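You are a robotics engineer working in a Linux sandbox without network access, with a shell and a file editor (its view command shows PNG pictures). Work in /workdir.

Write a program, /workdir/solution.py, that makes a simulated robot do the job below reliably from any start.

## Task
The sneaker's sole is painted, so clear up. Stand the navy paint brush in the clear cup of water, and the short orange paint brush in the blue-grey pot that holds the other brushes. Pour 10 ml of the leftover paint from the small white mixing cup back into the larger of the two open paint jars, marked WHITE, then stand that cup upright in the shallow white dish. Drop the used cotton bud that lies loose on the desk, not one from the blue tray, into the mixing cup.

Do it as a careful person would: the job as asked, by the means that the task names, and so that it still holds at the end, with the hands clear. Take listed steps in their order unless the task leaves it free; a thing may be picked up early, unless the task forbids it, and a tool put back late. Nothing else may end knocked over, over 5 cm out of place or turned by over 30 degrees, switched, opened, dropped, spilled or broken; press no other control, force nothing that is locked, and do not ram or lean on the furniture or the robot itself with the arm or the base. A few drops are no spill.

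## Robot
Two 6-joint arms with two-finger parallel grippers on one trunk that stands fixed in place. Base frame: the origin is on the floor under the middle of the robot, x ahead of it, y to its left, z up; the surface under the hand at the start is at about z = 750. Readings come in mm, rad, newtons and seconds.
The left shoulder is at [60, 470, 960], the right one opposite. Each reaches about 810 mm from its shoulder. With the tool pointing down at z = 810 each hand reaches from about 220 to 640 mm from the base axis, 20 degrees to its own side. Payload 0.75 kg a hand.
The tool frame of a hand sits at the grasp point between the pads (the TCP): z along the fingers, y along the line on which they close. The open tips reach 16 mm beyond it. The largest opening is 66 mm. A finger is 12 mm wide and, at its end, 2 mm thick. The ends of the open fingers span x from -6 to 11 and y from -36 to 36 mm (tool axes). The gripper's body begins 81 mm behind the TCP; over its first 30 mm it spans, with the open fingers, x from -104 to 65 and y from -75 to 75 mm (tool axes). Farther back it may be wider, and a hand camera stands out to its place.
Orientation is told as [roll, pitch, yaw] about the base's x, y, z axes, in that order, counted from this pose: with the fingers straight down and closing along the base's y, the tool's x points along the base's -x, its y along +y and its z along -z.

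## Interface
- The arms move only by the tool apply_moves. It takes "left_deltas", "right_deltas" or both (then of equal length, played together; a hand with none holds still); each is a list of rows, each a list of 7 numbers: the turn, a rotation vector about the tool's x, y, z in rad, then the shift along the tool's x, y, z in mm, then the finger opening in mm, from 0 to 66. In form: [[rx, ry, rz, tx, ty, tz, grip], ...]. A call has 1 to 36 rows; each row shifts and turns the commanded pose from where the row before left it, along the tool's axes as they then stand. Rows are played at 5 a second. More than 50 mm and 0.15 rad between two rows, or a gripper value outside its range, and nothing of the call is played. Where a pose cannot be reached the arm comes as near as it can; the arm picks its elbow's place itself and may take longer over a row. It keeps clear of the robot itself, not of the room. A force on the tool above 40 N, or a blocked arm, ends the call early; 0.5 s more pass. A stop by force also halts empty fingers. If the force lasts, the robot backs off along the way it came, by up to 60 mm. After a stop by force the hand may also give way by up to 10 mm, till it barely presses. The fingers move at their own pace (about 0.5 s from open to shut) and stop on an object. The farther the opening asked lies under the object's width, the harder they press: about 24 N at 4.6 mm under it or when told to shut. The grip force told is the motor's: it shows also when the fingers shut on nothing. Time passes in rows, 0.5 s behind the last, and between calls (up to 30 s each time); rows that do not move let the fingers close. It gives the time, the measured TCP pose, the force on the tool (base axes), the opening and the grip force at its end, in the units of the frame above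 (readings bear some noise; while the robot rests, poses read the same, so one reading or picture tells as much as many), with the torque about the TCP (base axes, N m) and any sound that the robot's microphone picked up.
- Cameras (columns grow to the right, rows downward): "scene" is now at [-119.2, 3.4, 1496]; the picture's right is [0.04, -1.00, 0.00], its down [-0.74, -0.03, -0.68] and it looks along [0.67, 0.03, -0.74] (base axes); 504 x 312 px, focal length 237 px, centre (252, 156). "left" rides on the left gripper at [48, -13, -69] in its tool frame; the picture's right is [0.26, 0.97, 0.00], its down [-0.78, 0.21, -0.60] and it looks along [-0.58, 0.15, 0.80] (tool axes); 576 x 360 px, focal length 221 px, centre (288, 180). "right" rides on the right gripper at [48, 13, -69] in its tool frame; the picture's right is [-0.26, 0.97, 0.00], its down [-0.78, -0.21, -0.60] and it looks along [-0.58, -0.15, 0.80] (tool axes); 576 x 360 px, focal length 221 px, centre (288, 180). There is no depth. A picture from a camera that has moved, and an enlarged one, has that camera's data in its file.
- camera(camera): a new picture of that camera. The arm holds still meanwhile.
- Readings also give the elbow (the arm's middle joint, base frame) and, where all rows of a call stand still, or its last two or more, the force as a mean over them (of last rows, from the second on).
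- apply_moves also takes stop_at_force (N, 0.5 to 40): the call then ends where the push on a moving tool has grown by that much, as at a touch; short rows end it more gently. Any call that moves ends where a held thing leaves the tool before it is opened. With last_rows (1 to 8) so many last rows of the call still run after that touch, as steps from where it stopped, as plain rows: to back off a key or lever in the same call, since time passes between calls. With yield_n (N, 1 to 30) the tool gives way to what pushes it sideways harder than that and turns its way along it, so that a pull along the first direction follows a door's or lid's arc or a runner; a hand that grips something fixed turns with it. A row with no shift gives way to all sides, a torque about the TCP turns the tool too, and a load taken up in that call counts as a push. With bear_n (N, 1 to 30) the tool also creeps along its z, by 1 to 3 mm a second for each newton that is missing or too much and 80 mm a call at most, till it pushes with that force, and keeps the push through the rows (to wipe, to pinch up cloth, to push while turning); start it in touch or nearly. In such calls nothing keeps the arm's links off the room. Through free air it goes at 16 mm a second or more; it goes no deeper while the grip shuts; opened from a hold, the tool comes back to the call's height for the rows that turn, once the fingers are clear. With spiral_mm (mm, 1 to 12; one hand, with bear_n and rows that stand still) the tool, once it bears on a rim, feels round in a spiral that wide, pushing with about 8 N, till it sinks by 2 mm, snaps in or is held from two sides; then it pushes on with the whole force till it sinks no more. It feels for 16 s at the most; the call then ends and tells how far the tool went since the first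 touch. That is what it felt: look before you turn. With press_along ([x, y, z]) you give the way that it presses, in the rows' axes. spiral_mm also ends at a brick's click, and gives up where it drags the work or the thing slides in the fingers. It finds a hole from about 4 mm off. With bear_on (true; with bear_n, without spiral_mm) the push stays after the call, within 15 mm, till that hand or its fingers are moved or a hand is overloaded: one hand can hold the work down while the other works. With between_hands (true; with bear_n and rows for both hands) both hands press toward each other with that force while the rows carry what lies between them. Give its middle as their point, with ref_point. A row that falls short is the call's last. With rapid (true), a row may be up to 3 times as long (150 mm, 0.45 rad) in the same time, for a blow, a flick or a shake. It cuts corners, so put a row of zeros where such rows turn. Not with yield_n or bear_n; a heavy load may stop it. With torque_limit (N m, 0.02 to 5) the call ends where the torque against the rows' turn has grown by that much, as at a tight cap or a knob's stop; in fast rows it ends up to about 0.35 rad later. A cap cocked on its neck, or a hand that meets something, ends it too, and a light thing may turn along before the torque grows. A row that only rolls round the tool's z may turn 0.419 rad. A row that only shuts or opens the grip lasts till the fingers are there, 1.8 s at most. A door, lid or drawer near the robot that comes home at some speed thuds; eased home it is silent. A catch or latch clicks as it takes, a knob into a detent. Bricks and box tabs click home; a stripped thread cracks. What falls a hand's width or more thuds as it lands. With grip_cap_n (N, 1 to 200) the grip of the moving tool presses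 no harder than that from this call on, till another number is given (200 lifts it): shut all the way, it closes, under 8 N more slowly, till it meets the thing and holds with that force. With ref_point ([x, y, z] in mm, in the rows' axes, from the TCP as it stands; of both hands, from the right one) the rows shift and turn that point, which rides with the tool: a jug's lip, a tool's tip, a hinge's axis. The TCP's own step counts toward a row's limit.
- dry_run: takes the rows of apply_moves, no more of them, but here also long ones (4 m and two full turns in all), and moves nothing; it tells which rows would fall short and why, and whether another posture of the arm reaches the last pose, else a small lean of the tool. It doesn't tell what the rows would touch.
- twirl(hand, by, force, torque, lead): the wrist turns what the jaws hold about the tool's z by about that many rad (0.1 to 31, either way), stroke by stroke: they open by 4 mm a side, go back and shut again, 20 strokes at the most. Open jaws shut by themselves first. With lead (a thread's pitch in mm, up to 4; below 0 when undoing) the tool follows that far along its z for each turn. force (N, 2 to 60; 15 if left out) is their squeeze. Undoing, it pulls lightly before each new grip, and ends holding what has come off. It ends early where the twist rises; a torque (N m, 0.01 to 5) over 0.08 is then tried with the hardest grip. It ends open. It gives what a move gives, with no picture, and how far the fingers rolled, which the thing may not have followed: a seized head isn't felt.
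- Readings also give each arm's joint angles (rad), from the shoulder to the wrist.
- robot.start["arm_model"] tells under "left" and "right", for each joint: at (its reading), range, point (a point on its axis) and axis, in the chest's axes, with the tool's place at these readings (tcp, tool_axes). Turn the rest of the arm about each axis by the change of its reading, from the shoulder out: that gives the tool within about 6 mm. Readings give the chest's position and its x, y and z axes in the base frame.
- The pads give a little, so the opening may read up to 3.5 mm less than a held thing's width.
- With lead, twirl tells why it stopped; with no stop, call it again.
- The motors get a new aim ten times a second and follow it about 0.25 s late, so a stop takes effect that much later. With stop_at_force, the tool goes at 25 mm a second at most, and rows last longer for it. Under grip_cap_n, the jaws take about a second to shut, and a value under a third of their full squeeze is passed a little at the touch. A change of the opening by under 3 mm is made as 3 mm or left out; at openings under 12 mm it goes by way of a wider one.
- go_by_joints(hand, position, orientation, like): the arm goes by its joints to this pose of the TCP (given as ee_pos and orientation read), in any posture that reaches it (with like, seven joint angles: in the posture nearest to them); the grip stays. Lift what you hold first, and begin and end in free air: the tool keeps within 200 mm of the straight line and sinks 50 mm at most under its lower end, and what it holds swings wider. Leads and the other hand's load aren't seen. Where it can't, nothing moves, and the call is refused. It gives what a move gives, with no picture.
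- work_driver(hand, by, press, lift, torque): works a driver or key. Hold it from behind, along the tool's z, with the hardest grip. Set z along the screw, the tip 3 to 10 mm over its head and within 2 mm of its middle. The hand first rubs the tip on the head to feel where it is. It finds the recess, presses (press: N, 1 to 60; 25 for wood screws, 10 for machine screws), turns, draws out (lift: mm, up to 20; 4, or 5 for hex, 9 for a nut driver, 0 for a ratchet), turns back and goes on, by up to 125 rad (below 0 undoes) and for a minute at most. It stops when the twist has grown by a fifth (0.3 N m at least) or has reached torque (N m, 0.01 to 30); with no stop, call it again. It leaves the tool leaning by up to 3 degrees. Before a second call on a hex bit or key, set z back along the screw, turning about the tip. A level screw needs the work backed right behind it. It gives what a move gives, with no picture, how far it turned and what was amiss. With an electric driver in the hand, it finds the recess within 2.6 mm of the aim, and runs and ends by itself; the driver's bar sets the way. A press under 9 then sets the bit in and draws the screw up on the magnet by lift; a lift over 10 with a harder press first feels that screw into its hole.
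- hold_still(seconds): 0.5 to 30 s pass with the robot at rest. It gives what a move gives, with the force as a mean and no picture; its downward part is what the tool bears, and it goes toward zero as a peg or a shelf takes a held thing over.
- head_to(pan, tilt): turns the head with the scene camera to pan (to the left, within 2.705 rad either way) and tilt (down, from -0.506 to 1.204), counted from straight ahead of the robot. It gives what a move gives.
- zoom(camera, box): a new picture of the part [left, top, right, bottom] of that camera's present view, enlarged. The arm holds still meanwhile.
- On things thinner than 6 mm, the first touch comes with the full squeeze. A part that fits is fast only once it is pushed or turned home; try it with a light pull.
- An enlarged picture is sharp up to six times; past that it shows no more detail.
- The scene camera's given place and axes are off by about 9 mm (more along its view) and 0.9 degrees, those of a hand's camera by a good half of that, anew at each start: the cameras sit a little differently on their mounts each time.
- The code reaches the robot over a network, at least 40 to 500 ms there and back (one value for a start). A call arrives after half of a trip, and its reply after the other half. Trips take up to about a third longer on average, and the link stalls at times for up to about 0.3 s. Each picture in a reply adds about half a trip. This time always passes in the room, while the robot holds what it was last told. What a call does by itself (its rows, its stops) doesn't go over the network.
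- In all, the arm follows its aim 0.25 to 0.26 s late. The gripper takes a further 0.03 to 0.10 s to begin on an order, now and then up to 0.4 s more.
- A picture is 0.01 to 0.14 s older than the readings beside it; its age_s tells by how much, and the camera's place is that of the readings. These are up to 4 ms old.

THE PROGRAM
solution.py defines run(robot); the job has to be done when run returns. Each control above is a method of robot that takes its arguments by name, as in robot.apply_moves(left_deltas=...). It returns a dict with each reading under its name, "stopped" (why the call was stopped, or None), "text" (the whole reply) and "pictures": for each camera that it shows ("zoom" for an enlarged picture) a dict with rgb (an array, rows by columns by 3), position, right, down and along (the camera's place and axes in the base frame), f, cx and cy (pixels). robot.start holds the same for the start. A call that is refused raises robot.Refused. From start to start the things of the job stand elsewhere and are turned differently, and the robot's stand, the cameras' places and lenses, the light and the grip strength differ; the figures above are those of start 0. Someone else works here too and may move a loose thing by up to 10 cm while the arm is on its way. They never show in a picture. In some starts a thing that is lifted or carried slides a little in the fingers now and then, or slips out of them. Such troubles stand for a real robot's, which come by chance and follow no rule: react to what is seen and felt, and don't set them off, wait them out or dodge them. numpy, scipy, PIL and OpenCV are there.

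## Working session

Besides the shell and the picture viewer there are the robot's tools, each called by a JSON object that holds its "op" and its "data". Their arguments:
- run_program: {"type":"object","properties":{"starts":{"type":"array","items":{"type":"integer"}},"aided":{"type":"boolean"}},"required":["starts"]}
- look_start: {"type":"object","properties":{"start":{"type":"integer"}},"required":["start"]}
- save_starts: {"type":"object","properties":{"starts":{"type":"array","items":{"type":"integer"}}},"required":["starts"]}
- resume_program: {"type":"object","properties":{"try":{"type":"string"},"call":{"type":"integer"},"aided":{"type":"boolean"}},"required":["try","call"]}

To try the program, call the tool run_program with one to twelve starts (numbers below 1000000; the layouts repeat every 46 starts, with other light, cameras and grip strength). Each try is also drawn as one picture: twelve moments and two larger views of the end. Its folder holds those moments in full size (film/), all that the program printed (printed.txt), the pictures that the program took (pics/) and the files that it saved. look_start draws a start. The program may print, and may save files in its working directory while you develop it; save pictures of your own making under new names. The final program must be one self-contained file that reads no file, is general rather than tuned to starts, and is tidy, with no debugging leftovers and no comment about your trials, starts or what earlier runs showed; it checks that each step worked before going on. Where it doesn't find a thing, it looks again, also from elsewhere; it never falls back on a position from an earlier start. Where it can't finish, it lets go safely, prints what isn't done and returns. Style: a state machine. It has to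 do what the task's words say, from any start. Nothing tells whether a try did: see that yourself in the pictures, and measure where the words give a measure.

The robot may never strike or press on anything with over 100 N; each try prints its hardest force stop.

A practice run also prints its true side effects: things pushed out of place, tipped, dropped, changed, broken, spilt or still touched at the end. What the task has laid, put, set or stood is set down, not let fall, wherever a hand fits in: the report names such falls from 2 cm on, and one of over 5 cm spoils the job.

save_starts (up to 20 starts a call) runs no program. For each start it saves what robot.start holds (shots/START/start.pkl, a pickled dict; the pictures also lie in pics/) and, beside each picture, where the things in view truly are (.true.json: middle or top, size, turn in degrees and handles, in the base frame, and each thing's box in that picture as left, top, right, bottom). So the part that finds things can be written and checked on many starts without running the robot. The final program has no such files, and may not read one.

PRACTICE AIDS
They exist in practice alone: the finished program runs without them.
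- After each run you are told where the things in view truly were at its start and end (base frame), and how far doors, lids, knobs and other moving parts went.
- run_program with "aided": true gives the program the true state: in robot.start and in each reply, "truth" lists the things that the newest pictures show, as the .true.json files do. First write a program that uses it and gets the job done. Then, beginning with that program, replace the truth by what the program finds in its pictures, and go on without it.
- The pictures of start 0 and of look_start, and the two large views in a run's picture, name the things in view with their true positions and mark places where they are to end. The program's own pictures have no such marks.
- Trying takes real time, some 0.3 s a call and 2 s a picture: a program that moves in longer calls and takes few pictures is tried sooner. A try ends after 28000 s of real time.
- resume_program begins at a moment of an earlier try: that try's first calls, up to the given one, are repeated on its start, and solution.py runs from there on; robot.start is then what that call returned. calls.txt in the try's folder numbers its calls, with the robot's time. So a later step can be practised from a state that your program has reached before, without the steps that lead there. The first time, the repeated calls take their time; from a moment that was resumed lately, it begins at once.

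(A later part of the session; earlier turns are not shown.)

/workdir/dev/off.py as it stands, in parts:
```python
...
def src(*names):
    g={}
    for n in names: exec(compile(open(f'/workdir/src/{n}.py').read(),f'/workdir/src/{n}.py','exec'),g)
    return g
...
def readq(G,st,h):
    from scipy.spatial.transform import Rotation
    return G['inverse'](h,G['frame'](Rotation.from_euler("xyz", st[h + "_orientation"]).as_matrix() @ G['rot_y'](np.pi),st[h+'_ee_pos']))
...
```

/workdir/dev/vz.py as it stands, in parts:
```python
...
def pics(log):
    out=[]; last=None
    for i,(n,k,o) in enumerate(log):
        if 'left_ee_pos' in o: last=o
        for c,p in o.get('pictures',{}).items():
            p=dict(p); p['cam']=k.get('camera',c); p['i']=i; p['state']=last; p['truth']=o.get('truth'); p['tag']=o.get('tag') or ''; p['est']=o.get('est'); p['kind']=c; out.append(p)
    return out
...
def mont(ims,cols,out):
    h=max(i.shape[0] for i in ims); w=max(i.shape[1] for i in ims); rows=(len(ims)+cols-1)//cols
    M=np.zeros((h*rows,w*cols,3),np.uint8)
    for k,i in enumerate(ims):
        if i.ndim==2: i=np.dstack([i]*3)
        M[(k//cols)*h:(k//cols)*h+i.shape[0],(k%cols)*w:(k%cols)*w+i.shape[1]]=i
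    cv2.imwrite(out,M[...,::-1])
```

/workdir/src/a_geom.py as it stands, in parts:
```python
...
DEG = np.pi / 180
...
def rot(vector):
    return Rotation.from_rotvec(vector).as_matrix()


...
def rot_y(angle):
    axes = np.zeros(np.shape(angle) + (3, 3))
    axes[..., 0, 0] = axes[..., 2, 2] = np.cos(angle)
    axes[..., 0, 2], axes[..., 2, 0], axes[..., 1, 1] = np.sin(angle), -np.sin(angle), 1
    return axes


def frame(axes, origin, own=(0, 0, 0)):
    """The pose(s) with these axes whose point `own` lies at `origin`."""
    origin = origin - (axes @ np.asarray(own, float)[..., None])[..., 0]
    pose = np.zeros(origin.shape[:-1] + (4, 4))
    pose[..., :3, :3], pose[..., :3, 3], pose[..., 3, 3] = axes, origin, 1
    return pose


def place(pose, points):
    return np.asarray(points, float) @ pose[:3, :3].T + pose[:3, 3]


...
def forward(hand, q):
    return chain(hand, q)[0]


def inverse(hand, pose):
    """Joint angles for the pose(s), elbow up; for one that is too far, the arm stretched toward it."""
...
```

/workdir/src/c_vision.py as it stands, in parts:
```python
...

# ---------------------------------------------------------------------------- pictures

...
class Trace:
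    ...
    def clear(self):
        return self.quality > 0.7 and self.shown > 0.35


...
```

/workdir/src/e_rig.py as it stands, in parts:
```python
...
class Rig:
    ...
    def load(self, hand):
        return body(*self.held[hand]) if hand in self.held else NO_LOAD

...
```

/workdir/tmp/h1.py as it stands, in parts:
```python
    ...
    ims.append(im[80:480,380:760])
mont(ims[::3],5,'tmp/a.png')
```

```bash
cd /workdir; cut -c1-190 runs/010_start0/dbg.txt | awk '!/choose|recover/' | head -70; echo; cut -c1-190 runs/010_start2/dbg.txt | awk '!/choose|recover/'| head -75
```

```text
== wake:navy t=0 call 1
== look_over:navy t=4 call 5
   cup [  0 -10] jar [ -1 -10] dish [ -2 -13] water [ 0 -8] pot [ 2 -6] navy [ 3 -8] orange [ 1 -8]
== calibrate:navy t=4 call 11 left
== calibrate:navy t=40 call 25 right
== search:navy t=64 call 39 cotton bud
   cands [(0.97, 289), (0.78, 363), (0.7, 147), (0.6, 8), (0.6, 203)]
   look r pot 0.92/0.8/0.0
   look l bud 0.39/1.0/2.3
   grasp right  z [ 0.64  0.   -0.77] y [0. 1. 0.] 1
== pick:navy t=89 call 51
   look r water 0.88/1.0/0.9 navy 0.99/0.7/0.3 bud 0.71/1.0/1.5
   shut: width 4.8 force [-9.9 -1.1  8.5] toe z -1.9
   hold 0.78 [ 6.  22.3  1.7] [ 9.5 -2.7  8.5] width 4.8
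== insert:navy t=109 call 67
   look r cup 1.00/0.7/0.8 jar 0.92/1.0/0.0 yellow 0.96/0.5/1.3 red 0.71/0.5/1.8 green 0.94/0.5/1.3 orange 0.99/0.7/0.0
   hold 0.74 [ 5.7 24.   2.2] [10.7 -3.  10.4] width 4.8
== verify:navy t=129 call 76
   look r cup 0.98/1.0/0.0 water 0.94/1.0/0.0 bud 0.36/1.0/1.3
   look r pot 0.95/1.0/0.5 orange 1.00/0.6/0.7
== look_over:orange t=140 call 85
   cup [-3 -3] jar [-4 -3] dish [-3 -5] water [-4 -3] pot [-4 -2] orange [-4 -3]
   grasp right  z [-0.17  0.04 -0.98] y [-0.26 -0.97  0.  ] -1
== pick:orange t=145 call 93
   look r orange 1.00/0.3/2.2
   !! Trouble('the orange brush is not where it was')
== look_over:orange t=156 call 98
   cup [-3 -3] jar [-4 -3] dish [-3 -5] water [-4 -3] pot [-4 -2] orange [-4 -3]
   grasp right  z [-0.17  0.04 -0.98] y [-0.26 -0.97  0.  ] -1
== pick:orange t=162 call 106
   look r orange 1.00/0.3/0.0
   !! Trouble('the orange brush is not where it was')
== look_over:orange t=172 call 110
   cup [-3 -3] jar [-4 -3] dish [-3 -5] water [-4 -3] pot [-4 -2] orange [-4 -3]
   grasp right  z [-0.17  0.04 -0.98] y [-0.26 -0.97  0.  ] -1
== pick:orange t=178 call 118
   look r orange 0.99/0.3/2.2
   !! Trouble('the orange brush is not where it was')
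== look_over:orange t=190 call 124
   cup [-3 -3] jar [-4 -3] dish [-3 -5] water [-4 -3] pot [-4 -2] orange [-4 -3]
   grasp right  z [-0.17  0.04 -0.98] y [-0.26 -0.97  0.  ] -1
== pick:orange t=196 call 132
   look r pot 0.89/0.7/0.7 orange 0.98/0.3/2.1
   !! Trouble('the orange brush is not where it was')
== look_over:orange t=206 call 136
   cup [-3 -2] jar [-3 -2] dish [-3 -4] water [-4 -2] pot [-5 -1] orange [-4 -3]
   grasp right  z [-0.17  0.04 -0.98] y [-0.26 -0.97  0.  ] -1
== pick:orange t=212 call 144
   look r 
   !! Trouble('the orange brush is not where it was')
== look_over:orange t=226 call 152
   cup [-3 -2] jar [-3 -2] dish [-3 -4] water [-4 -2] pot [-5 -1] orange [-4 -3]
   grasp right  z [-0.17  0.04 -0.98] y [-0.26 -0.97  0.  ] -1
== pick:orange t=232 call 160
   look r orange 1.00/0.3/0.0
   !! Trouble('the orange brush is not where it was')
== look_over:orange t=244 call 166
   cup [-3 -2] jar [-3 -2] dish [-3 -4] water [-4 -2] pot [-5 -1] orange [-4 -3]
   grasp right  z [-0.17  0.04 -0.98] y [-0.26 -0.97  0.  ] -1
== give_up:orange t=250 call 174
== look_over:mixing t=250 call 174
   cup [-3 -2] jar [-3 -2] dish [-3 -4] water [-4 -2] pot [-5 -1] orange [-4 -3]
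   grasp right  z [-0.17  0.04 -0.98] y [-0.26 -0.97  0.  ] -1
== gauge:mixing t=250 call 180
   look l cup 0.98/1.0/1.1 jar 1.00/0.8/0.6 water 0.58/0.7/1.7 pot 0.86/1.0/1.8 orange 0.99/0.8/0.0
   look l cup 0.99/1.0/0.0 jar 0.93/0.5/0.0 bud 0.15/1.0/2.2
   look l cup 0.71/1.0/1.0 jar 1.00/1.0/0.8 green 0.78/0.3/0.8
   level (np.float32(0.43249685), np.float64(21.199999999999903)) 76.3100000000003
   grasp left  z [ 0.45  0.12 -0.88] y [-0.26  0.97  0.  ] 1
== pick:mixing t=267 call 193

== wake:navy t=0 call 1
== look_over:navy t=4 call 5
   cup [-6 -1] jar [-6 -1] dish [-7 -1] water [-6 -1] pot [-7  0] navy [-4 -2] orange [-6 -1]
== calibrate:navy t=4 call 11 left
== calibrate:navy t=45 call 25 right
== search:navy t=72 call 39 cotton bud
   cands [(0.82, 269), (0.71, 94), (0.66, 345), (0.66, 6), (0.54, 441)]
   look r water 1.00/0.5/0.0 pot 0.81/0.8/0.0
   look l bud 0.99/1.0/0.3
   grasp right  z [ 0.29 -0.25 -0.93] y [ 0.25  0.95 -0.17] 1
== pick:navy t=99 call 51
   look r navy 1.00/0.4/0.0
   !! Trouble('the right arm was stopped: stopped in row 5 (right hand): the force on the tool passed its limit at 40 N (the readings are from after the stop); the commanded pose is now the 
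== look_over:navy t=115 call 60
   cup [-1  0] jar [0 0] dish [0 0] water [-2  0] pot [-3  0] navy [-2  0] orange [-3  0]
   grasp right  z [ 0.29 -0.25 -0.93] y [ 0.25  0.95 -0.17] 1
== pick:navy t=119 call 68
   look r navy 1.00/0.4/0.0
   shut: width 4.6 force [-5.2  0.4 20.2] toe z -0.4
   hold 0.57 [ 3.5 43.7  3. ] [10.8 -0.8 11.7] width 4.6
== insert:navy t=144 call 83
   look r cup 0.98/1.0/0.0 jar 0.99/1.0/0.0 dish 0.97/0.3/0.0 yellow 0.98/0.5/1.5 red 0.87/0.5/2.1
   hold 0.52 [ 4.3 43.   3. ] [ 9.7 -0.8 11.9] width 4.6
== verify:navy t=166 call 94
   look r cup 0.94/1.0/0.0 jar 1.00/0.6/0.0 water 0.96/1.0/0.0 pot 0.99/0.7/0.4 bud 0.89/1.0/1.1
   look r pot 0.94/1.0/0.5 bud 0.70/0.6/2.0
== look_over:orange t=178 call 103
   cup [0 2] jar [0 3] dish [1 2] water [-1  2] pot [-2  2] orange [-2  3]
   grasp right  z [-0.17  0.04 -0.98] y [-0.26 -0.97  0.  ] -1
== pick:orange t=184 call 111
   look r water 0.79/0.3/0.6
   !! Trouble('the orange brush is not where it was')
== look_over:orange t=200 call 116
   cup [0 2] jar [0 3] dish [1 2] water [-1  2] pot [-2  2] orange [-2  3]
   grasp right  z [-0.17  0.04 -0.98] y [-0.26 -0.97  0.  ] -1
== pick:orange t=208 call 124
   look r orange 0.98/0.4/0.0
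   shut: width 5.2 force [ 1.7 -0.6 13.5] toe z -1.8
   hold 0.72 [ 4.  56.   5.2] [ 9.8 -1.8 11.5] width 5.2
== insert:orange t=235 call 135
   look r cup 0.99/1.0/1.0 jar 1.00/1.0/0.0 dish 0.90/1.0/0.0 yellow 0.90/0.5/2.4 red 0.94/0.5/0.0 green 0.95/0.5/1.3 bud 0.92/1.0/1.0
   hold 0.75 [ 4.4 56.2  4.5] [10.7 -1.7 10.6] width 5.2
== verify:orange t=262 call 144
   look r water 0.94/1.0/0.7 pot 0.95/1.0/0.0
== look_over:mixing t=272 call 149
   cup [1 2] jar [1 3] dish [2 2] water [0 2] pot [-2  2]
   grasp right  z [-0.17  0.04 -0.98] y [-0.26 -0.97  0.  ] -1
== gauge:mixing t=277 call 157
   look l cup 0.98/1.0/0.4 pot 0.91/0.5/1.7 bud 0.87/1.0/1.7
   look l cup 0.97/1.0/0.2 water 0.88/0.7/1.0 bud 0.85/0.8/0.6
   look l cup 0.94/1.0/0.0 jar 1.00/1.0/0.3 bud 0.56/1.0/2.1
   level (np.float32(0.7201712), np.float64(21.699999999999903)) 74.7600000000003
   grasp left  z [ 0.23  0.41 -0.88] y [-0.87  0.5   0.  ] 1
== pick:mixing t=299 call 170
   look l cup 0.94/1.0/0.2 jar 1.00/0.5/0.0 dish 0.99/0.4/1.5 yellow 0.81/0.5/1.6 red 0.88/0.5/1.8
   shut: width 48.1 force [ 0.5 -3.3  4. ] toe z 19.7
   hold 0.44 [-0.2  1.2 -1.4] [-0.5  0.  -4.8] width 48.1
== pour:mixing t=320 call 182
   look l jar 1.00/1.0/0.0 dish 0.93/0.9/0.0
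   hold 0.36 [-0.4 -0.4 -0.4] [0.3 0.2 0.2] width 48.0
   look l jar 0.95/1.0/0.0 dish 0.91/0.8/0.0
   hold 0.36 [ 0.4 -0.2  0.2] [ 0.1  0.2 -0.4] width 48.0
== stand_cup:mixing t=365 call 201
   look l jar 0.67/0.3/2.3 dish 0.91/1.0/0.0
   hold 0.36 [-1.   0.7 -1.2] [-0.1 -0.  -0.4] width 48.0
== verify:mixing t=396 call 212
   look l dish 0.24/1.0/2.1 yellow 0.93/0.5/0.0 red 0.77/0.5/1.8 green 1.00/0.5/0.0 cup 0.36/1.0/0.6
== look_over:cotton t=403 call 217
   jar [0 1] dish MISSING water [-1  1] pot [-3  0] cup MISSING
== search:cotton t=408 call 225 cup in the dish
   cands [(0.77, 766), (0.76, 530), (0.69, 580), (0.68, 831), (0.65, 897)]
   look r water 1.00/0.4/0.7 pot 0.94/0.7/0.0
   look l cup 0.32/1.0/2.1
   grasp left  z [ 0.63 -0.11 -0.77] y [0.17 0.98 0.  ] 1
== pick:cotton t=435 call 237
```

View /workdir/runs/010_start2/film.png

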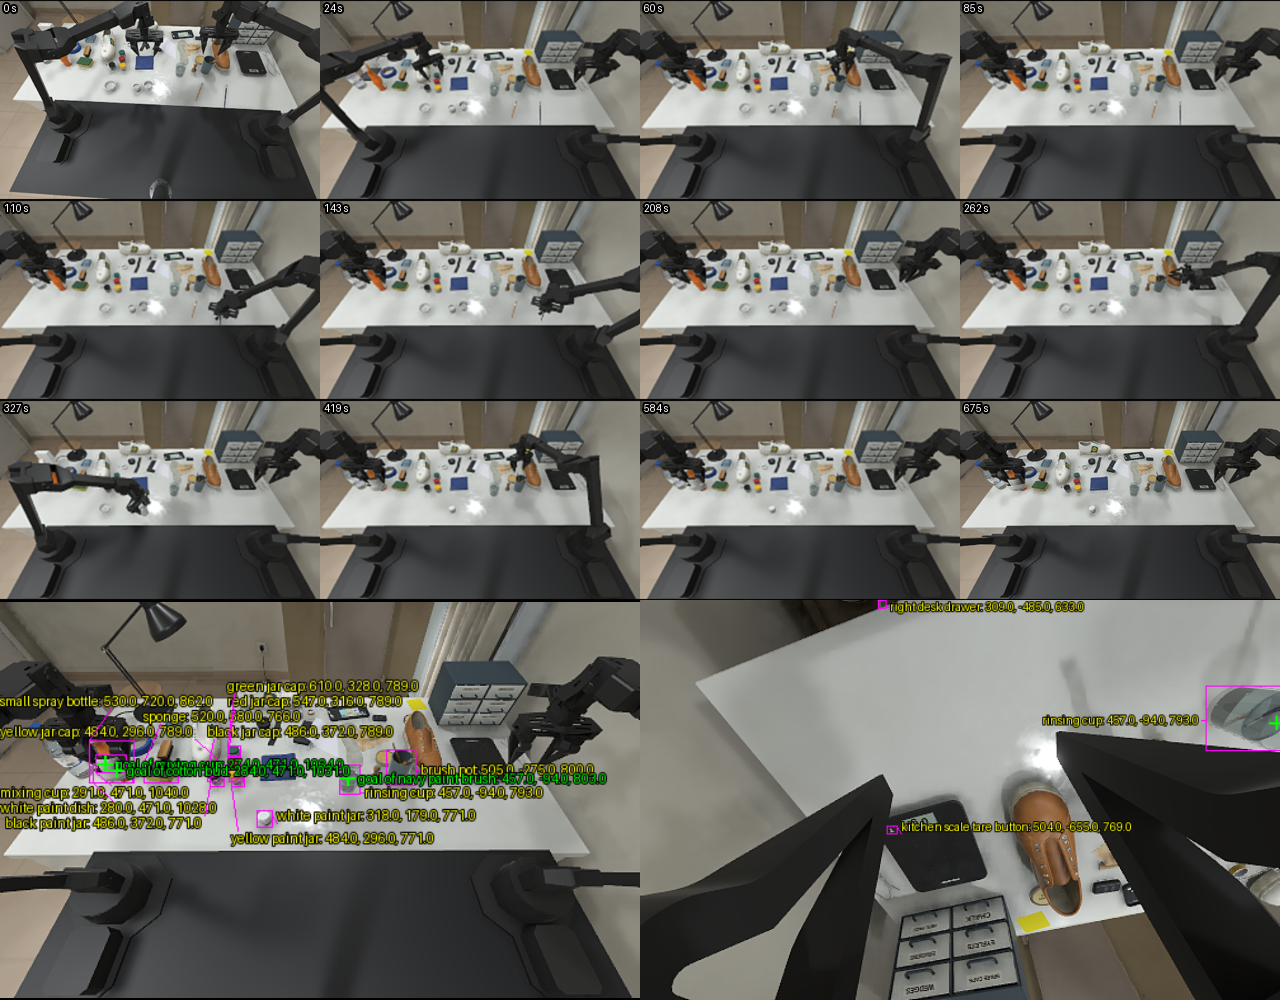

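```bash
cd /workdir && cat > tmp/tr.py <<'E'
from off import *
from scipy.spatial.transform import Rotation
G=src('a_geom','b_arm','c_vision','d_survey','e_rig'); globals().update(G)
L=load(sys.argv[1]); h=sys.argv[2]; off=None
for i in range(int(sys.argv[4])+1):
    n,k,o=L[i]
    if h+'_ee_pos' in o: q=readq(G,o,h)
    if 'note' in o: off=inverse(h,o['note']['tools'][h])-q
    if i<int(sys.argv[3]): continue
    if h+'_ee_pos' in o and n!='hold_still':
        T=forward(h,q+off); R=np.array(k.get(h+'_deltas',[[0]*7]))
        print(i,n[:5],o['tag'][-14:],len(R),'sum',R[:,3:6].sum(0).round(1),'tcp',T[:3,3].round(1),'toe %.1f'%(min(place(T,[[x,y,16] for x in(-5.5,8.3) for y in(-1,1)])[:,2])-750),'F',o[h+'_contact_force'],'w',o[h+'_grip_width'],'t',o['clock'],(o['stopped'] or '')[:16])
    else: print(i,n,o['tag'])
E
./py tmp/tr.py 010_start2 right 51 82; ./py tmp/tr.py 010_start2 left 172 213
```

```text
51 apply :navy/set_grip 3 sum [0. 0. 0.] tcp [ 295.4 -465.  1049.9] toe 283.7 F [-5.6, -0.5, -4.1] w 24.1 t 101.0 
52 apply pick:navy 11 sum [ 77.7 125.3 193.6] tcp [ 271.2 -369.   815.4] toe 47.6 F [2.4, 2.0, 6.0] w 24.1 t 104.0 
53 apply pick:navy 1 sum [1.3 1.5 1.3] tcp [ 271.  -367.   812.5] toe 44.8 F [1.3, 3.4, 7.2] w 24.1 t 105.0 
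54 hold_still pick:navy/look/picture
55 camera pick:navy/look/picture
56 apply pick:navy 4 sum [ 7.5  2.3 20.7] tcp [ 271.3 -369.7  789.4] toe 21.7 F [0.2, 3.3, 6.6] w 24.1 t 108.5 
57 apply pick:navy 5 sum [ 7.5  2.8 14.2] tcp [ 270.8 -369.2  773.2] toe 5.4 F [0.4, 1.2, 5.4] w 24.1 t 110.3 
58 apply pick:navy 5 sum [-1.7 12.9  5. ] tcp [ 269.  -369.7  769.7] toe 1.9 F [-4.0, 1.3, 10.1] w 22.6 t 112.1 stopped in row 5
59 apply recover:navy 9 sum [-32.3   3.1 -61.9] tcp [ 276.8 -361.9  830.5] toe 62.7 F [0.0, -1.2, -11.5] w 24.1 t 114.7 
60 apply look_over:navy 11 sum [ -82.4 -132.5 -172.7] tcp [ 294.4 -465.7 1049.9] toe 283.7 F [1.3, 0.9, -8.5] w 24.1 t 117.8 
61 go_by look_over:navy 1 sum [0 0 0] tcp [ 294.7 -466.1 1049.4] toe 283.2 F [-3.8, -0.8, 0.3] w 24.1 t 118.8 
62 zoom look_over:navy/head_view
63 zoom look_over:navy/head_view
64 zoom look_over:navy/head_view
65 zoom look_over:navy/head_view
66 zoom look_over:navy/head_view
67 zoom look_over:navy/head_view
68 apply :navy/set_grip 3 sum [0. 0. 0.] tcp [ 295.1 -466.  1048.6] toe 282.4 F [-3.3, -0.4, -0.4] w 24.1 t 123.9 
69 apply pick:navy 11 sum [ 77.7 124.5 195.2] tcp [ 269.9 -368.9  812.3] toe 44.6 F [1.8, 2.2, 7.1] w 24.1 t 127.0 
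70 hold_still pick:navy/look/picture
71 camera pick:navy/look/picture
72 apply pick:navy 4 sum [ 9.9  6.5 19.9] tcp [ 269.6 -366.5  789.5] toe 21.8 F [1.5, 1.4, 6.2] w 24.1 t 130.4 
73 apply pick:navy 1 sum [-1.8 -1.6  0.9] tcp [ 270.5 -368.4  789. ] toe 21.3 F [1.9, 3.9, 4.3] w 24.1 t 131.4 
74 apply pick:navy 5 sum [ 5.9  3.7 14.3] tcp [ 271.9 -367.3  773.8] toe 6.1 F [2.9, 3.6, 6.0] w 24.1 t 133.3 
75 apply pick:navy 1 sum [-1.  -3.4  0.7] tcp [ 269.2 -371.9  772.9] toe 5.2 F [-3.6, -5.7, 4.5] w 24.1 t 134.3 
76 apply pick:navy 1 sum [-3.4 10.1 -5.1] tcp [ 272.5 -366.6  774.2] toe 6.4 F [-3.8, -4.0, -0.8] w 24.1 t 135.3 
77 apply pick:navy 1 sum [ 3.2 -6.8  1.7] tcp [ 270.3 -367.9  772.6] toe 4.8 F [5.3, 6.4, -3.4] w 24.1 t 136.3 
78 apply pick:navy 6 sum [ 5.5 -1.8 12.3] tcp [ 270.9 -368.   769.1] toe 1.4 F [-10.5, 2.1, 32.8] w 22.6 t 138.3 
79 apply :navy/set_grip 3 sum [0. 0. 0.] tcp [ 272.3 -366.   767.5] toe -0.3 F [-5.2, 0.4, 20.2] w 4.6 t 139.9 
80 apply pick:navy 9 sum [-32.3  -4.8 -64. ] tcp [ 272.1 -370.6  826. ] toe 58.3 F [-1.6, -1.7, -10.6] w 4.6 t 142.6 
81 hold_still pick:navy/picture
82 camera pick:navy/picture
172 hold_still pick:mixing/look/picture
173 camera pick:mixing/look/picture
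174 apply pick:mixing 4 sum [ 8.7 -0.9 20.6] tcp [333.7 107.6 812. ] toe 43.9 F [0.1, -1.3, 5.4] w 66.0 t 309.0 
175 apply pick:mixing 1 sum [-1.1 -4.  -6.2] tcp [335.2 106.6 814.3] toe 46.3 F [-7.9, 16.9, 3.2] w 66.0 t 310.0 
176 apply pick:mixing 1 sum [0.5 2.9 4.6] tcp [335.5 106.6 812.6] toe 44.6 F [2.4, -5.5, 4.8] w 66.0 t 311.0 
177 apply pick:mixing 6 sum [10.1  0.6 21.1] tcp [334.6 107.8 790.5] toe 22.5 F [1.6, -3.2, 4.4] w 66.0 t 313.0 
178 apply ixing/set_grip 3 sum [-0.  0.  0.] tcp [333.9 109.  787.7] toe 19.7 F [0.5, -3.3, 4.0] w 48.1 t 315.6 
179 apply pick:mixing 10 sum [-31.5  -5.1 -73.4] tcp [333.8 106.1 848.6] toe 80.6 F [1.4, -3.0, -8.5] w 48.1 t 318.4 
180 hold_still pick:mixing/picture
181 camera pick:mixing/picture
182 apply pour:mixing 6 sum [34.9 51.6 -0.8] tcp [277.2 105.1 840.7] toe 72.7 F [8.1, -19.1, -4.6] w 48.1 t 322.6 
183 apply pour:mixing 18 sum [ 1.8 -1.9  1.7] tcp [272.7 104.2 838. ] toe 71.6 F [9.7, -15.0, -4.4] w 48.0 t 327.0 
184 hold_still pour:mixing/look/picture
185 camera pour:mixing/look/picture
186 zoom pour:mixing/look
187 apply pour:mixing 10 sum [-60.3  -0.2  -6.2] tcp [305.7 154.8 836.6] toe 69.8 F [10.8, -11.7, -4.9] w 48.0 t 332.4 
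188 apply pour:mixing 1 sum [-1.   1.8  1.5] tcp [304.7 156.7 834.9] toe 68.1 F [10.8, -12.5, -3.8] w 48.0 t 333.4 
189 apply pour:mixing 21 sum [-16.6  -0.8  10.8] tcp [311.4 164.5 826.7] toe 61.5 F [2.0, -2.3, 4.3] w 48.0 t 338.6 
190 apply pour:mixing 1 sum [2.7 2.7 3.5] tcp [306.4 164.4 824.8] toe 59.7 F [-8.5, 4.5, 4.5] w 48.0 t 339.6 
191 apply pour:mixing 1 sum [-1.8 -3.2 -3.6] tcp [308.  167.2 823.9] toe 58.8 F [-9.5, 4.1, 2.8] w 48.0 t 340.6 
192 apply pour:mixing 1 sum [ 11.4 -10.3  -8.6] tcp [311.2 164.1 827.4] toe 62.3 F [0.5, 1.2, -8.0] w 48.0 t 341.6 
193 apply pour:mixing 1 sum [-9.3 14.2 11.2] tcp [308.3 163.7 828.1] toe 63.0 F [2.5, -2.2, 5.1] w 48.0 t 342.6 
194 hold_still pour:mixing
195 apply pour:mixing 22 sum [80.9 -0.5 12.9] tcp [272.  106.6 832.4] toe 65.9 F [-8.3, 13.5, 1.3] w 48.0 t 355.6 
196 apply pour:mixing 1 sum [  6.2  -7.3 -18.2] tcp [272.7 102.8 835.5] toe 69.0 F [0.3, 1.0, -7.2] w 48.0 t 356.7 
197 hold_still pour:mixing/look/picture
198 camera pour:mixing/look/picture
199 zoom pour:mixing/look
200 apply pour:mixing 23 sum [-10.    7.5  15.1] tcp [275.7 105.8 838. ] toe 70.0 F [-4.5, 15.0, 1.3] w 48.0 t 364.8 
201 apply and_cup:mixing 20 sum [-116.7   84.6   76.8] tcp [281.6 263.9 826.2] toe 58.2 F [1.1, -3.8, 6.8] w 48.0 t 369.7 
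202 apply and_cup:mixing 18 sum [  0.6  -4.  -11.4] tcp [277.3 262.2 826.1] toe 59.6 F [7.0, -6.6, -7.0] w 48.0 t 374.1 
203 hold_still stand_cup:mixing/look/picture
204 camera stand_cup:mixing/look/picture
205 zoom stand_cup:mixing/look
206 apply and_cup:mixing 18 sum [-104.8   14.5   17.4] tcp [330.2 354.1 837.6] toe 69.6 F [1.7, -0.2, 4.4] w 48.0 t 381.3 
207 apply and_cup:mixing 6 sum [14.  -1.2 28.1] tcp [330.1 356.  806.3] toe 38.2 F [0.1, -1.4, 6.2] w 48.0 t 383.3 
208 apply and_cup:mixing 6 sum [ 6.4 -0.9 11.4] tcp [329.9 357.1 793.7] toe 25.7 F [-4.9, 1.7, 11.0] w 48.0 t 385.3 
209 apply and_cup:mixing 1 sum [ 0.6 -1.2 -0.1] tcp [330.5 356.6 793.8] toe 25.8 F [-2.4, 0.8, 11.4] w 48.0 t 386.3 
210 apply ixing/set_grip 3 sum [ 0. -0. -0.] tcp [330.4 356.2 793.8] toe 25.8 F [-1.1, 0.3, 0.4] w 58.3 t 393.4 
211 apply and_cup:mixing 9 sum [-28.7  -4.3 -59.3] tcp [328.9 355.1 848.3] toe 80.3 F [0.8, -0.1, -10.4] w 58.5 t 396.0 
212 apply ixing/set_grip 3 sum [ 0. -0.  0.] tcp [329.1 354.9 848.7] toe 80.7 F [-0.6, 0.0, -9.7] w 58.5 t 397.4 
213 apply verify:mixing 19 sum [-20.3   0.1   4.2] tcp [334.9 353.2 858.6] toe 92.5 F [1.1, -1.9, 6.6] w 58.6 t 402.1 
```

```bash
cd /workdir && cat > tmp/lag.py <<'E'
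from off import *
from scipy.spatial.transform import Rotation
G=src('a_geom','b_arm'); globals().update(G)
def rows(run,h):
    L=load(run); aim=None; q=None; out=[]
    for i,(n,k,o) in enumerate(L):
        if h+'_ee_pos' not in o: continue
        q0=q; q=readq(G,o,h)
        if n=='go_by_joints' and k['hand']==h:
            aim=frame(Rotation.from_euler('xyz',k['orientation']).as_matrix()@rot_y(np.pi),k['position']); continue
        if aim is None: continue
        c0=inverse(h,aim); R=k.get(h+'_deltas')
        if R:
            C=[c0]
            for r in R: aim=aim@frame(rot(r[:3]),r[3:6]); C.append(inverse(h,aim))
            if o['stopped']: aim=forward(h,q); continue
            out.append(dict(i=i,n=len(R),C=np.array(C)/DEG,q0=q0/DEG,q=q/DEG,tag=o['tag']))
        elif n=='hold_still': out.append(dict(i=i,n=0,C=np.array([c0,c0])/DEG,q0=q0/DEG,q=q/DEG,tag=o['tag']))
    return out
if __name__=='__main__':
  for r in rows(sys.argv[1],sys.argv[2]):
    if int(sys.argv[3])<=r['i']<=int(sys.argv[4]): print('%3d %2d'%(r['i'],r['n']),'dc',' '.join('%6.2f'%x for x in r['C'][-1]-r['C'][0]),' dq',' '.join('%6.2f'%x for x in r['q']-r['q0']),' lag',' '.join('%5.2f'%x for x in r['q']-r['C'][-1]))
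E
./py tmp/lag.py 010_start2 right 69 81; ./py tmp/lag.py 010_start2 left 170 211
```

```text
 69 11 dc  45.63  26.35  31.03 -37.61 -49.15 100.33  dq  45.76  26.34  30.51 -37.67 -48.94 100.54  lag  0.01  0.06 -0.18  0.05  0.30  0.19
 70  0 dc   0.00   0.00   0.00   0.00   0.00   0.00  dq   0.12   0.20   0.09  -0.18  -0.12   0.26  lag  0.13  0.27 -0.09 -0.13  0.19  0.46
 72  4 dc   0.49   5.18   0.54  -4.85  -4.90   6.07  dq   0.43   5.03   0.46  -4.58  -4.69   5.93  lag  0.07  0.12 -0.16  0.14  0.39  0.32
 73  1 dc  -0.61   0.00   0.00  -0.00   0.00   0.49  dq  -0.68  -0.06   0.18  -0.13  -0.47   0.09  lag  0.01  0.06  0.02  0.01 -0.08 -0.08
 74  5 dc  -0.00   3.81   0.00  -3.94  -3.05   4.05  dq  -0.09   3.66   0.05  -4.15  -3.18   4.41  lag -0.08 -0.09  0.07 -0.21 -0.21  0.28
 75  1 dc   0.06   0.21   0.00  -0.28   0.99   0.00  dq  -0.02   0.39   0.08   0.48   0.97  -0.64  lag -0.17  0.09  0.15  0.55 -0.23 -0.37
 76  1 dc   0.18  -0.71  -1.00   0.63  -0.39   0.04  dq   0.38   0.00  -0.74   0.12   0.08   0.40  lag  0.03  0.81  0.42  0.05  0.24 -0.00
 77  1 dc  -0.18  -0.19   1.15  -0.26  -0.45   0.28  dq   0.01   0.05   0.57  -0.52  -0.64   0.71  lag  0.21  1.04 -0.16 -0.22  0.05  0.43
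 78  6 dc  -0.21   3.19   0.00  -2.46  -1.52   2.79  dq  -0.09   0.77   0.15  -1.51  -0.89   1.57  lag  0.33 -1.37 -0.00  0.74  0.67 -0.79
 79  3 dc   0.00   0.00  -0.00   0.00   0.00   0.00  dq   0.18   0.47  -0.18  -0.94  -0.46   1.07  lag  0.51 -0.90 -0.18 -0.20  0.21  0.28
 80  9 dc   0.05 -15.85  -1.78  12.73  12.76 -16.33  dq  -0.67 -13.23  -1.43  13.17  12.49 -16.79  lag -0.21  1.72  0.17  0.24 -0.05 -0.19
 81  0 dc   0.00   0.00   0.00   0.00   0.00   0.00  dq   0.02  -0.17  -0.04   0.16   0.19  -0.13  lag -0.19  1.55  0.13  0.39  0.14 -0.32
170  3 dc   0.00  -0.00   0.00  -0.00  -0.00   0.00  dq   0.01  -0.09   0.11   0.03  -0.15  -0.00  lag  0.11  1.93 -0.04 -0.28  0.49  0.35
171 15 dc   6.48  16.51 -19.29 -13.78  27.27  77.11  dq   6.26  14.57 -19.60 -13.37  27.38  76.54  lag -0.11 -0.01 -0.35  0.12  0.59 -0.22
172  0 dc   0.00   0.00   0.00   0.00   0.00   0.00  dq   0.01  -0.02   0.19  -0.01  -0.15   0.07  lag -0.10 -0.03 -0.16  0.11  0.44 -0.15
174  4 dc   0.00   2.33   0.61  -0.64  -2.48   1.38  dq   0.05   2.27   0.83  -0.53  -2.64   1.21  lag -0.05 -0.09  0.07  0.23  0.28 -0.32
175  1 dc  -0.00   0.00  -1.32  -0.10   0.98   0.11  dq  -0.02   0.16  -0.74  -0.14   0.72   0.22  lag -0.08  0.07  0.65  0.19  0.03 -0.21
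176  1 dc   0.00   0.00   0.97   0.00  -0.67  -0.47  dq  -0.02   0.10   0.15  -0.08  -0.39   0.04  lag -0.10  0.17 -0.17  0.11  0.31  0.31
177  6 dc   0.00   2.48   0.47  -0.21  -2.45   1.40  dq   0.09   2.15   0.80  -0.48  -2.66   1.36  lag -0.01 -0.15  0.17 -0.16  0.11  0.28
178  3 dc  -0.00  -0.00   0.00  -0.00  -0.00   0.00  dq   0.05   0.33   0.11  -0.12  -0.03   0.00  lag  0.04  0.18  0.28 -0.28  0.08  0.28
179 10 dc  -0.20  -8.28  -2.29   1.21   7.23  -3.60  dq  -0.01  -5.91  -2.24   1.24   7.33  -3.34  lag  0.24  2.55  0.33 -0.25  0.18  0.54
180  0 dc   0.00   0.00   0.00   0.00   0.00   0.00  dq   0.02  -0.09  -0.03  -0.02   0.07   0.08  lag  0.26  2.46  0.29 -0.27  0.25  0.62
182  6 dc   6.93  -2.73   8.33   0.64  -2.22   6.56  dq   6.48  -2.92   7.66   0.81  -2.04   5.68  lag -0.18  2.27 -0.38 -0.11  0.43 -0.26
183 18 dc -12.42 -12.10  17.07  29.18 -27.54 -24.92  dq -11.74 -12.52  17.50  28.37 -27.73 -23.57  lag  0.50  1.85  0.05 -0.91  0.24  1.09
184  0 dc   0.00   0.00   0.00   0.00   0.00   0.00  dq  -0.08  -0.18   0.12   0.39   0.08  -0.32  lag  0.42  1.67  0.16 -0.52  0.32  0.77
187 10 dc -10.84  -3.74   7.65   8.98  -4.27 -17.37  dq -10.79  -3.64   7.11   8.57  -4.04 -17.02  lag  0.47  1.78 -0.38 -0.93  0.55  1.11
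188  1 dc   0.00   0.00   0.43  -0.00  -0.31   0.00  dq  -0.14  -0.13   0.67   0.30  -0.57  -0.33  lag  0.34  1.64 -0.14 -0.63  0.29  0.78
189 21 dc -17.36   8.99   5.23  45.42   9.91 -51.16  dq -17.33   6.90   5.47  45.51   9.13 -51.34  lag  0.37 -0.45  0.11 -0.54 -0.50  0.60
190  1 dc   0.65   0.30  -0.44  -0.78   0.68   1.37  dq   0.28   0.30   0.23  -0.07   0.51   0.67  lag -0.00 -0.45  0.77  0.16 -0.66 -0.10
191  1 dc  -0.55   0.00  -0.45  -0.32   0.17  -0.86  dq  -0.42   0.15  -0.21  -0.70   0.27  -0.78  lag  0.13 -0.30  1.01 -0.22 -0.55 -0.02
192  1 dc   0.38  -2.23  -0.24   0.71  -0.95   0.70  dq   0.24  -0.43  -0.37   0.23  -0.40   0.80  lag -0.00  1.50  0.87 -0.69 -0.01  0.08
193  1 dc   0.00   2.23   0.91   0.15   0.85  -0.08  dq   0.11  -0.19   0.52   0.59   0.09  -0.02  lag  0.11 -0.91  0.48 -0.24 -0.76  0.14
194  0 dc   0.00   0.00   0.00   0.00   0.00   0.00  dq  -0.01   0.26   0.10   0.08   0.42   0.03  lag  0.10 -0.65  0.58 -0.16 -0.34  0.18
195 22 dc  27.91  -2.78 -13.92 -53.54  -5.73  67.06  dq  27.64  -2.49 -13.48 -53.49  -5.62  66.74  lag -0.17 -0.36  1.02 -0.11 -0.23 -0.15
196  1 dc   0.17  -2.41  -0.15  -0.18  -0.75   0.23  dq   0.36  -0.23  -0.35  -0.44  -0.28   0.64  lag  0.02  1.83  0.82 -0.37  0.24  0.27
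197  0 dc   0.00   0.00   0.00   0.00   0.00   0.00  dq   0.02  -0.10   0.00  -0.09  -0.07   0.09  lag  0.04  1.73  0.82 -0.45  0.17  0.36
200 23 dc  11.92  14.29 -17.32 -29.29  28.45  24.64  dq  11.84  12.49 -17.32 -28.68  28.07  24.49  lag -0.04 -0.07  0.83  0.15 -0.21  0.20
201 20 dc -10.59 -18.95  38.48  -7.60 -21.48   1.37  dq -10.46 -19.19  37.47  -7.42 -20.79   0.92  lag  0.09 -0.31 -0.18  0.33  0.48 -0.25
202 18 dc -19.48 -10.70   8.10  40.13 -18.06 -47.25  dq -19.31  -9.24   8.31  39.26 -18.34 -46.23  lag  0.25  1.15  0.03 -0.53  0.20  0.77
203  0 dc   0.00   0.00   0.00   0.00   0.00   0.00  dq  -0.06  -0.03   0.04   0.18  -0.01  -0.08  lag  0.19  1.11  0.06 -0.35  0.19  0.68
206 18 dc   2.82   4.10   0.35 -49.20  11.57  37.09  dq   2.85   2.41   0.32 -48.48  11.31  36.51  lag  0.21 -0.58  0.03  0.37 -0.07  0.10
207  6 dc  -0.26   5.65   0.78  -3.61  -5.12   5.01  dq  -0.24   5.58   0.95  -3.76  -4.87   4.74  lag  0.23 -0.65  0.21  0.22  0.19 -0.16
208  6 dc   0.00   2.54   0.00  -1.63  -1.89   2.78  dq  -0.15   2.45   0.05  -1.45  -1.57   2.58  lag  0.09 -0.74  0.25  0.40  0.51 -0.36
209  1 dc   0.03   0.00   0.00  -0.18  -0.33   0.20  dq   0.07   0.01   0.00  -0.33  -0.11   0.56  lag  0.12 -0.73  0.26  0.24  0.73 -0.00
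210  3 dc   0.00   0.00   0.00  -0.00   0.00   0.00  dq  -0.06  -0.07  -0.00   0.24  -0.14  -0.32  lag  0.06 -0.80  0.25  0.48  0.59 -0.32
211  9 dc   0.00 -11.81  -2.01   7.58   9.28 -10.92  dq   0.04  -9.97  -1.40   7.23   8.48 -10.44  lag  0.10  1.04  0.86  0.14 -0.21  0.15
```

```bash
cd /workdir && cat > tmp/t.py <<'E'
from off import *
ims=[]
for run,I in (('010_start0',None),('010_start2',None)):
    L=load(run); seen={}
    for p in pics(L):
        t=p['tag']
        if p['kind'] in('left','right') and (t.startswith('pick') or t.startswith('insert')):
            seen[t]=p
    for t,p in seen.items():
        im=p['rgb'].copy(); cv2.putText(im,f"{p['i']} {t[:18]}",(5,15),0,.5,(255,0,0),1); ims.append(im)
print(len(ims)); mont([i[:,58:518] for i in ims[:16]],4,'tmp/a.png')
E
./py tmp/t.py
```

```text
15
```

View /workdir/tmp/a.png

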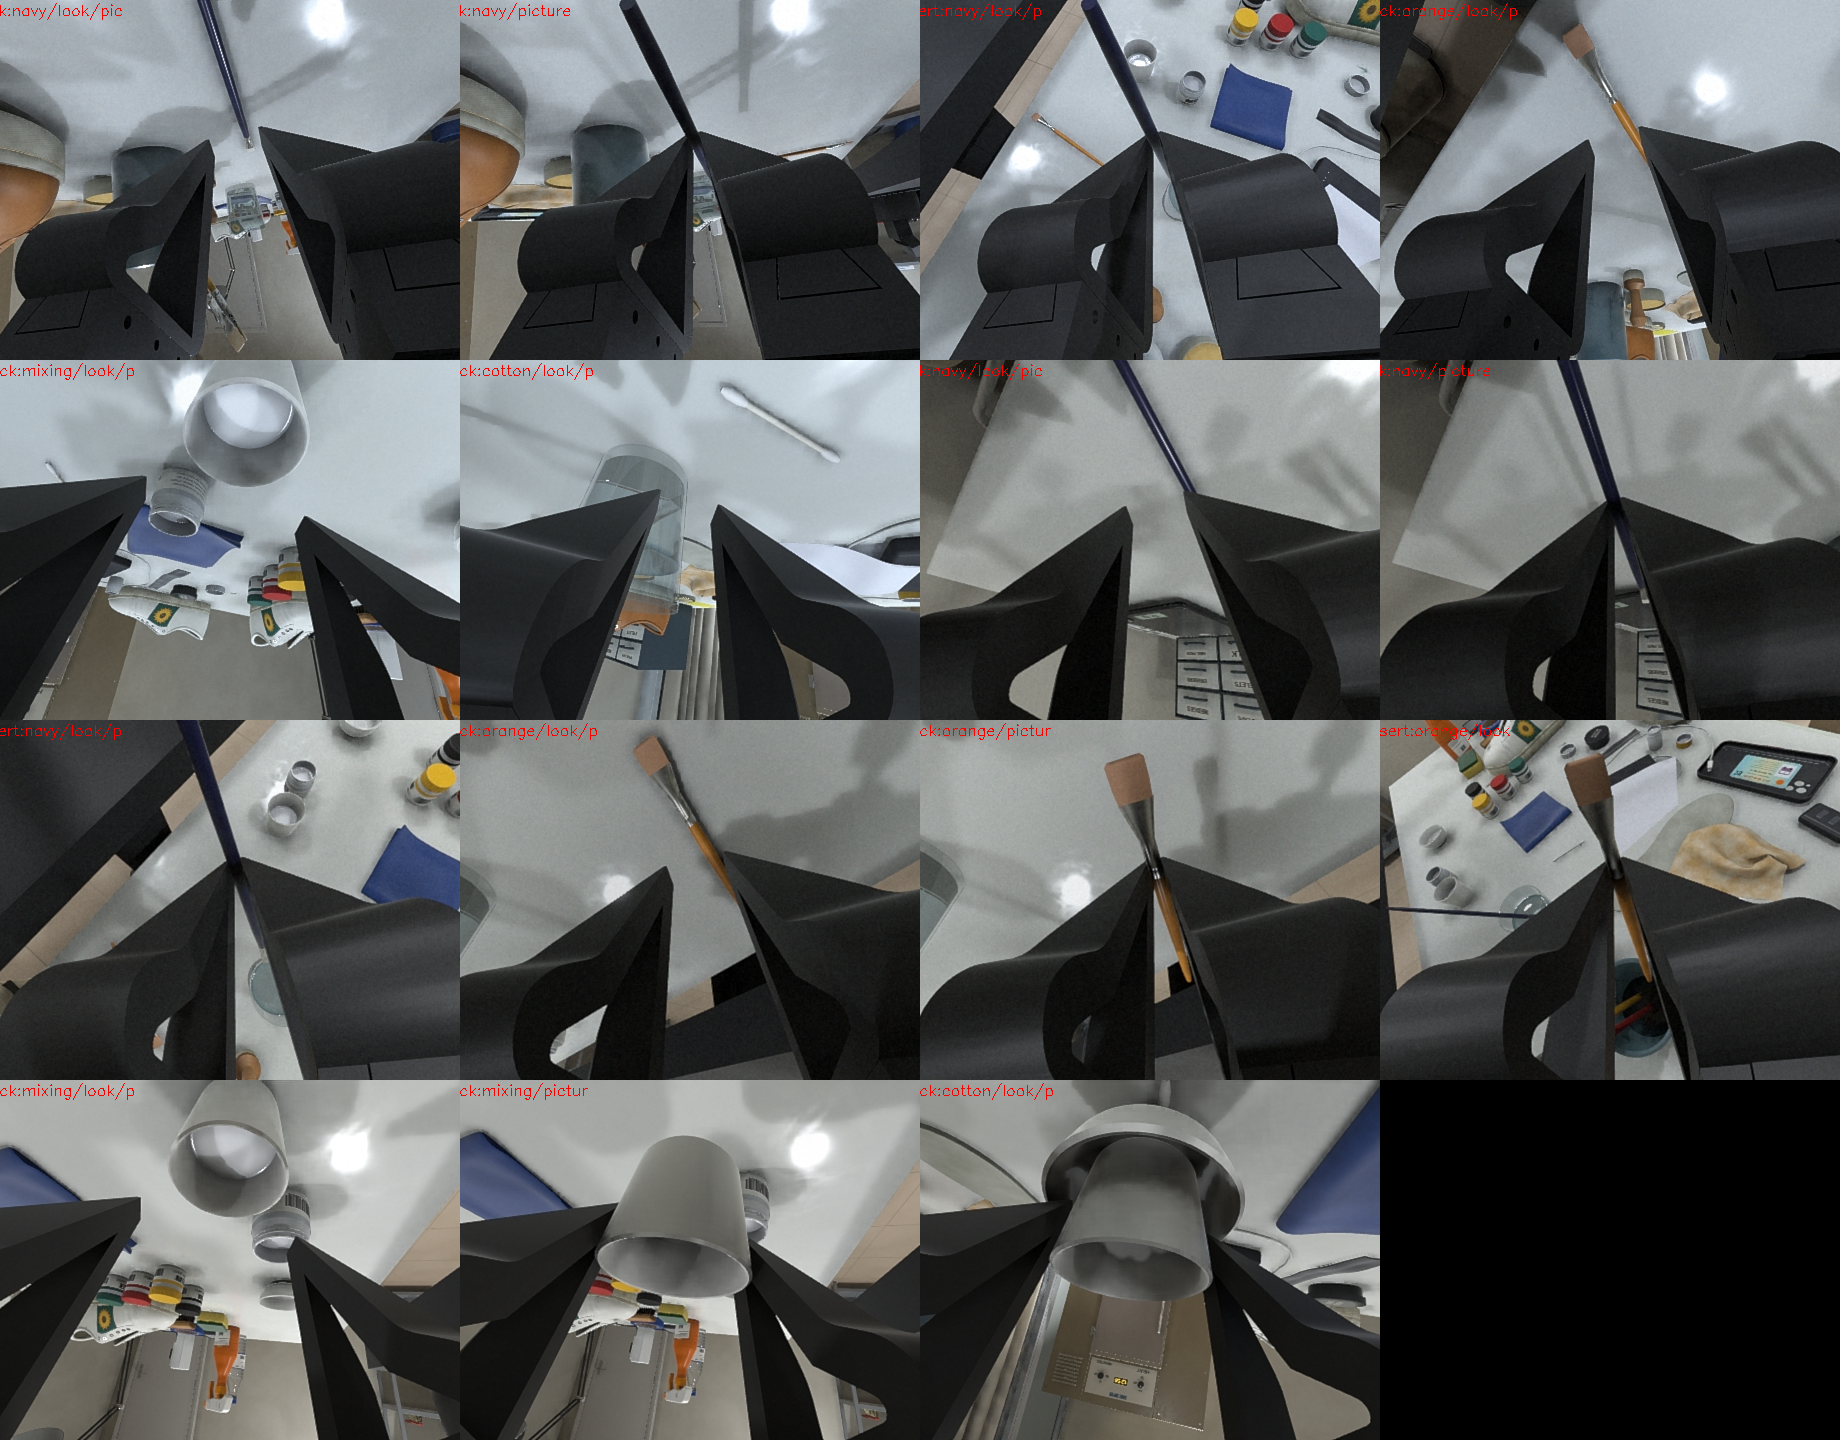

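```bash
cd /workdir && cat >> dev/off.py <<'E'

def views(G,L,cond):
    out=[]
    for i,(n,k,o) in enumerate(L):
        N=o.get('note')
        if N and o.get('pictures') and cond(o['tag'],n,k):
            p=dict(next(iter(o['pictures'].values())))
            if 'mosaic' in N: m=N['mosaic']; p.update(rgb=m['rgb'],f=m['f'],cx=m['centre'][0],cy=m['centre'][1])
            v=G['View'](p); v.pose=N['pose']; v.note=N; v.tag=o['tag']; v.i=i; v.cam=k['camera']; v.zoom=n=='zoom'; v.truth={t['name']:t for t in o.get('truth') or []}
            if 'clear' in N: v.clear=np.unpackbits(N['clear'])[:v.clear.size].reshape(v.clear.shape)
            out.append(v)
    return out
def lab(v,s=None,size=None):
    im=v.rgb.copy() if hasattr(v,'rgb') else v.copy()
    if size: k=min(size[0]/im.shape[1],size[1]/im.shape[0]); im=cv2.resize(im,None,fx=k,fy=k,interpolation=cv2.INTER_AREA)
    cv2.putText(im,s if s is not None else f'{v.i} {v.tag[:22]}',(4,14),0,.5,(255,0,0),1); return im
ALL=['a_geom','b_arm','c_vision','d_survey','e_rig','f_plan','g_gauge']
E
cat > tmp/t.py <<'E'
from off import *
G=src(*ALL); globals().update(G)
ims=[]
for run in('010_start0','010_start2'):
    L=load(run)
    V=views(G,L,lambda t,n,k:n=='zoom' and (t.startswith('insert') or t.startswith('verify') or t.startswith('pour') or t.startswith('search:navy')))
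    ims+=[lab(v,size=(470,330)) for v in V]
print(len(ims)); mont(ims[:16],4,'tmp/a.png')
E
./py tmp/t.py
```

```text
15
```

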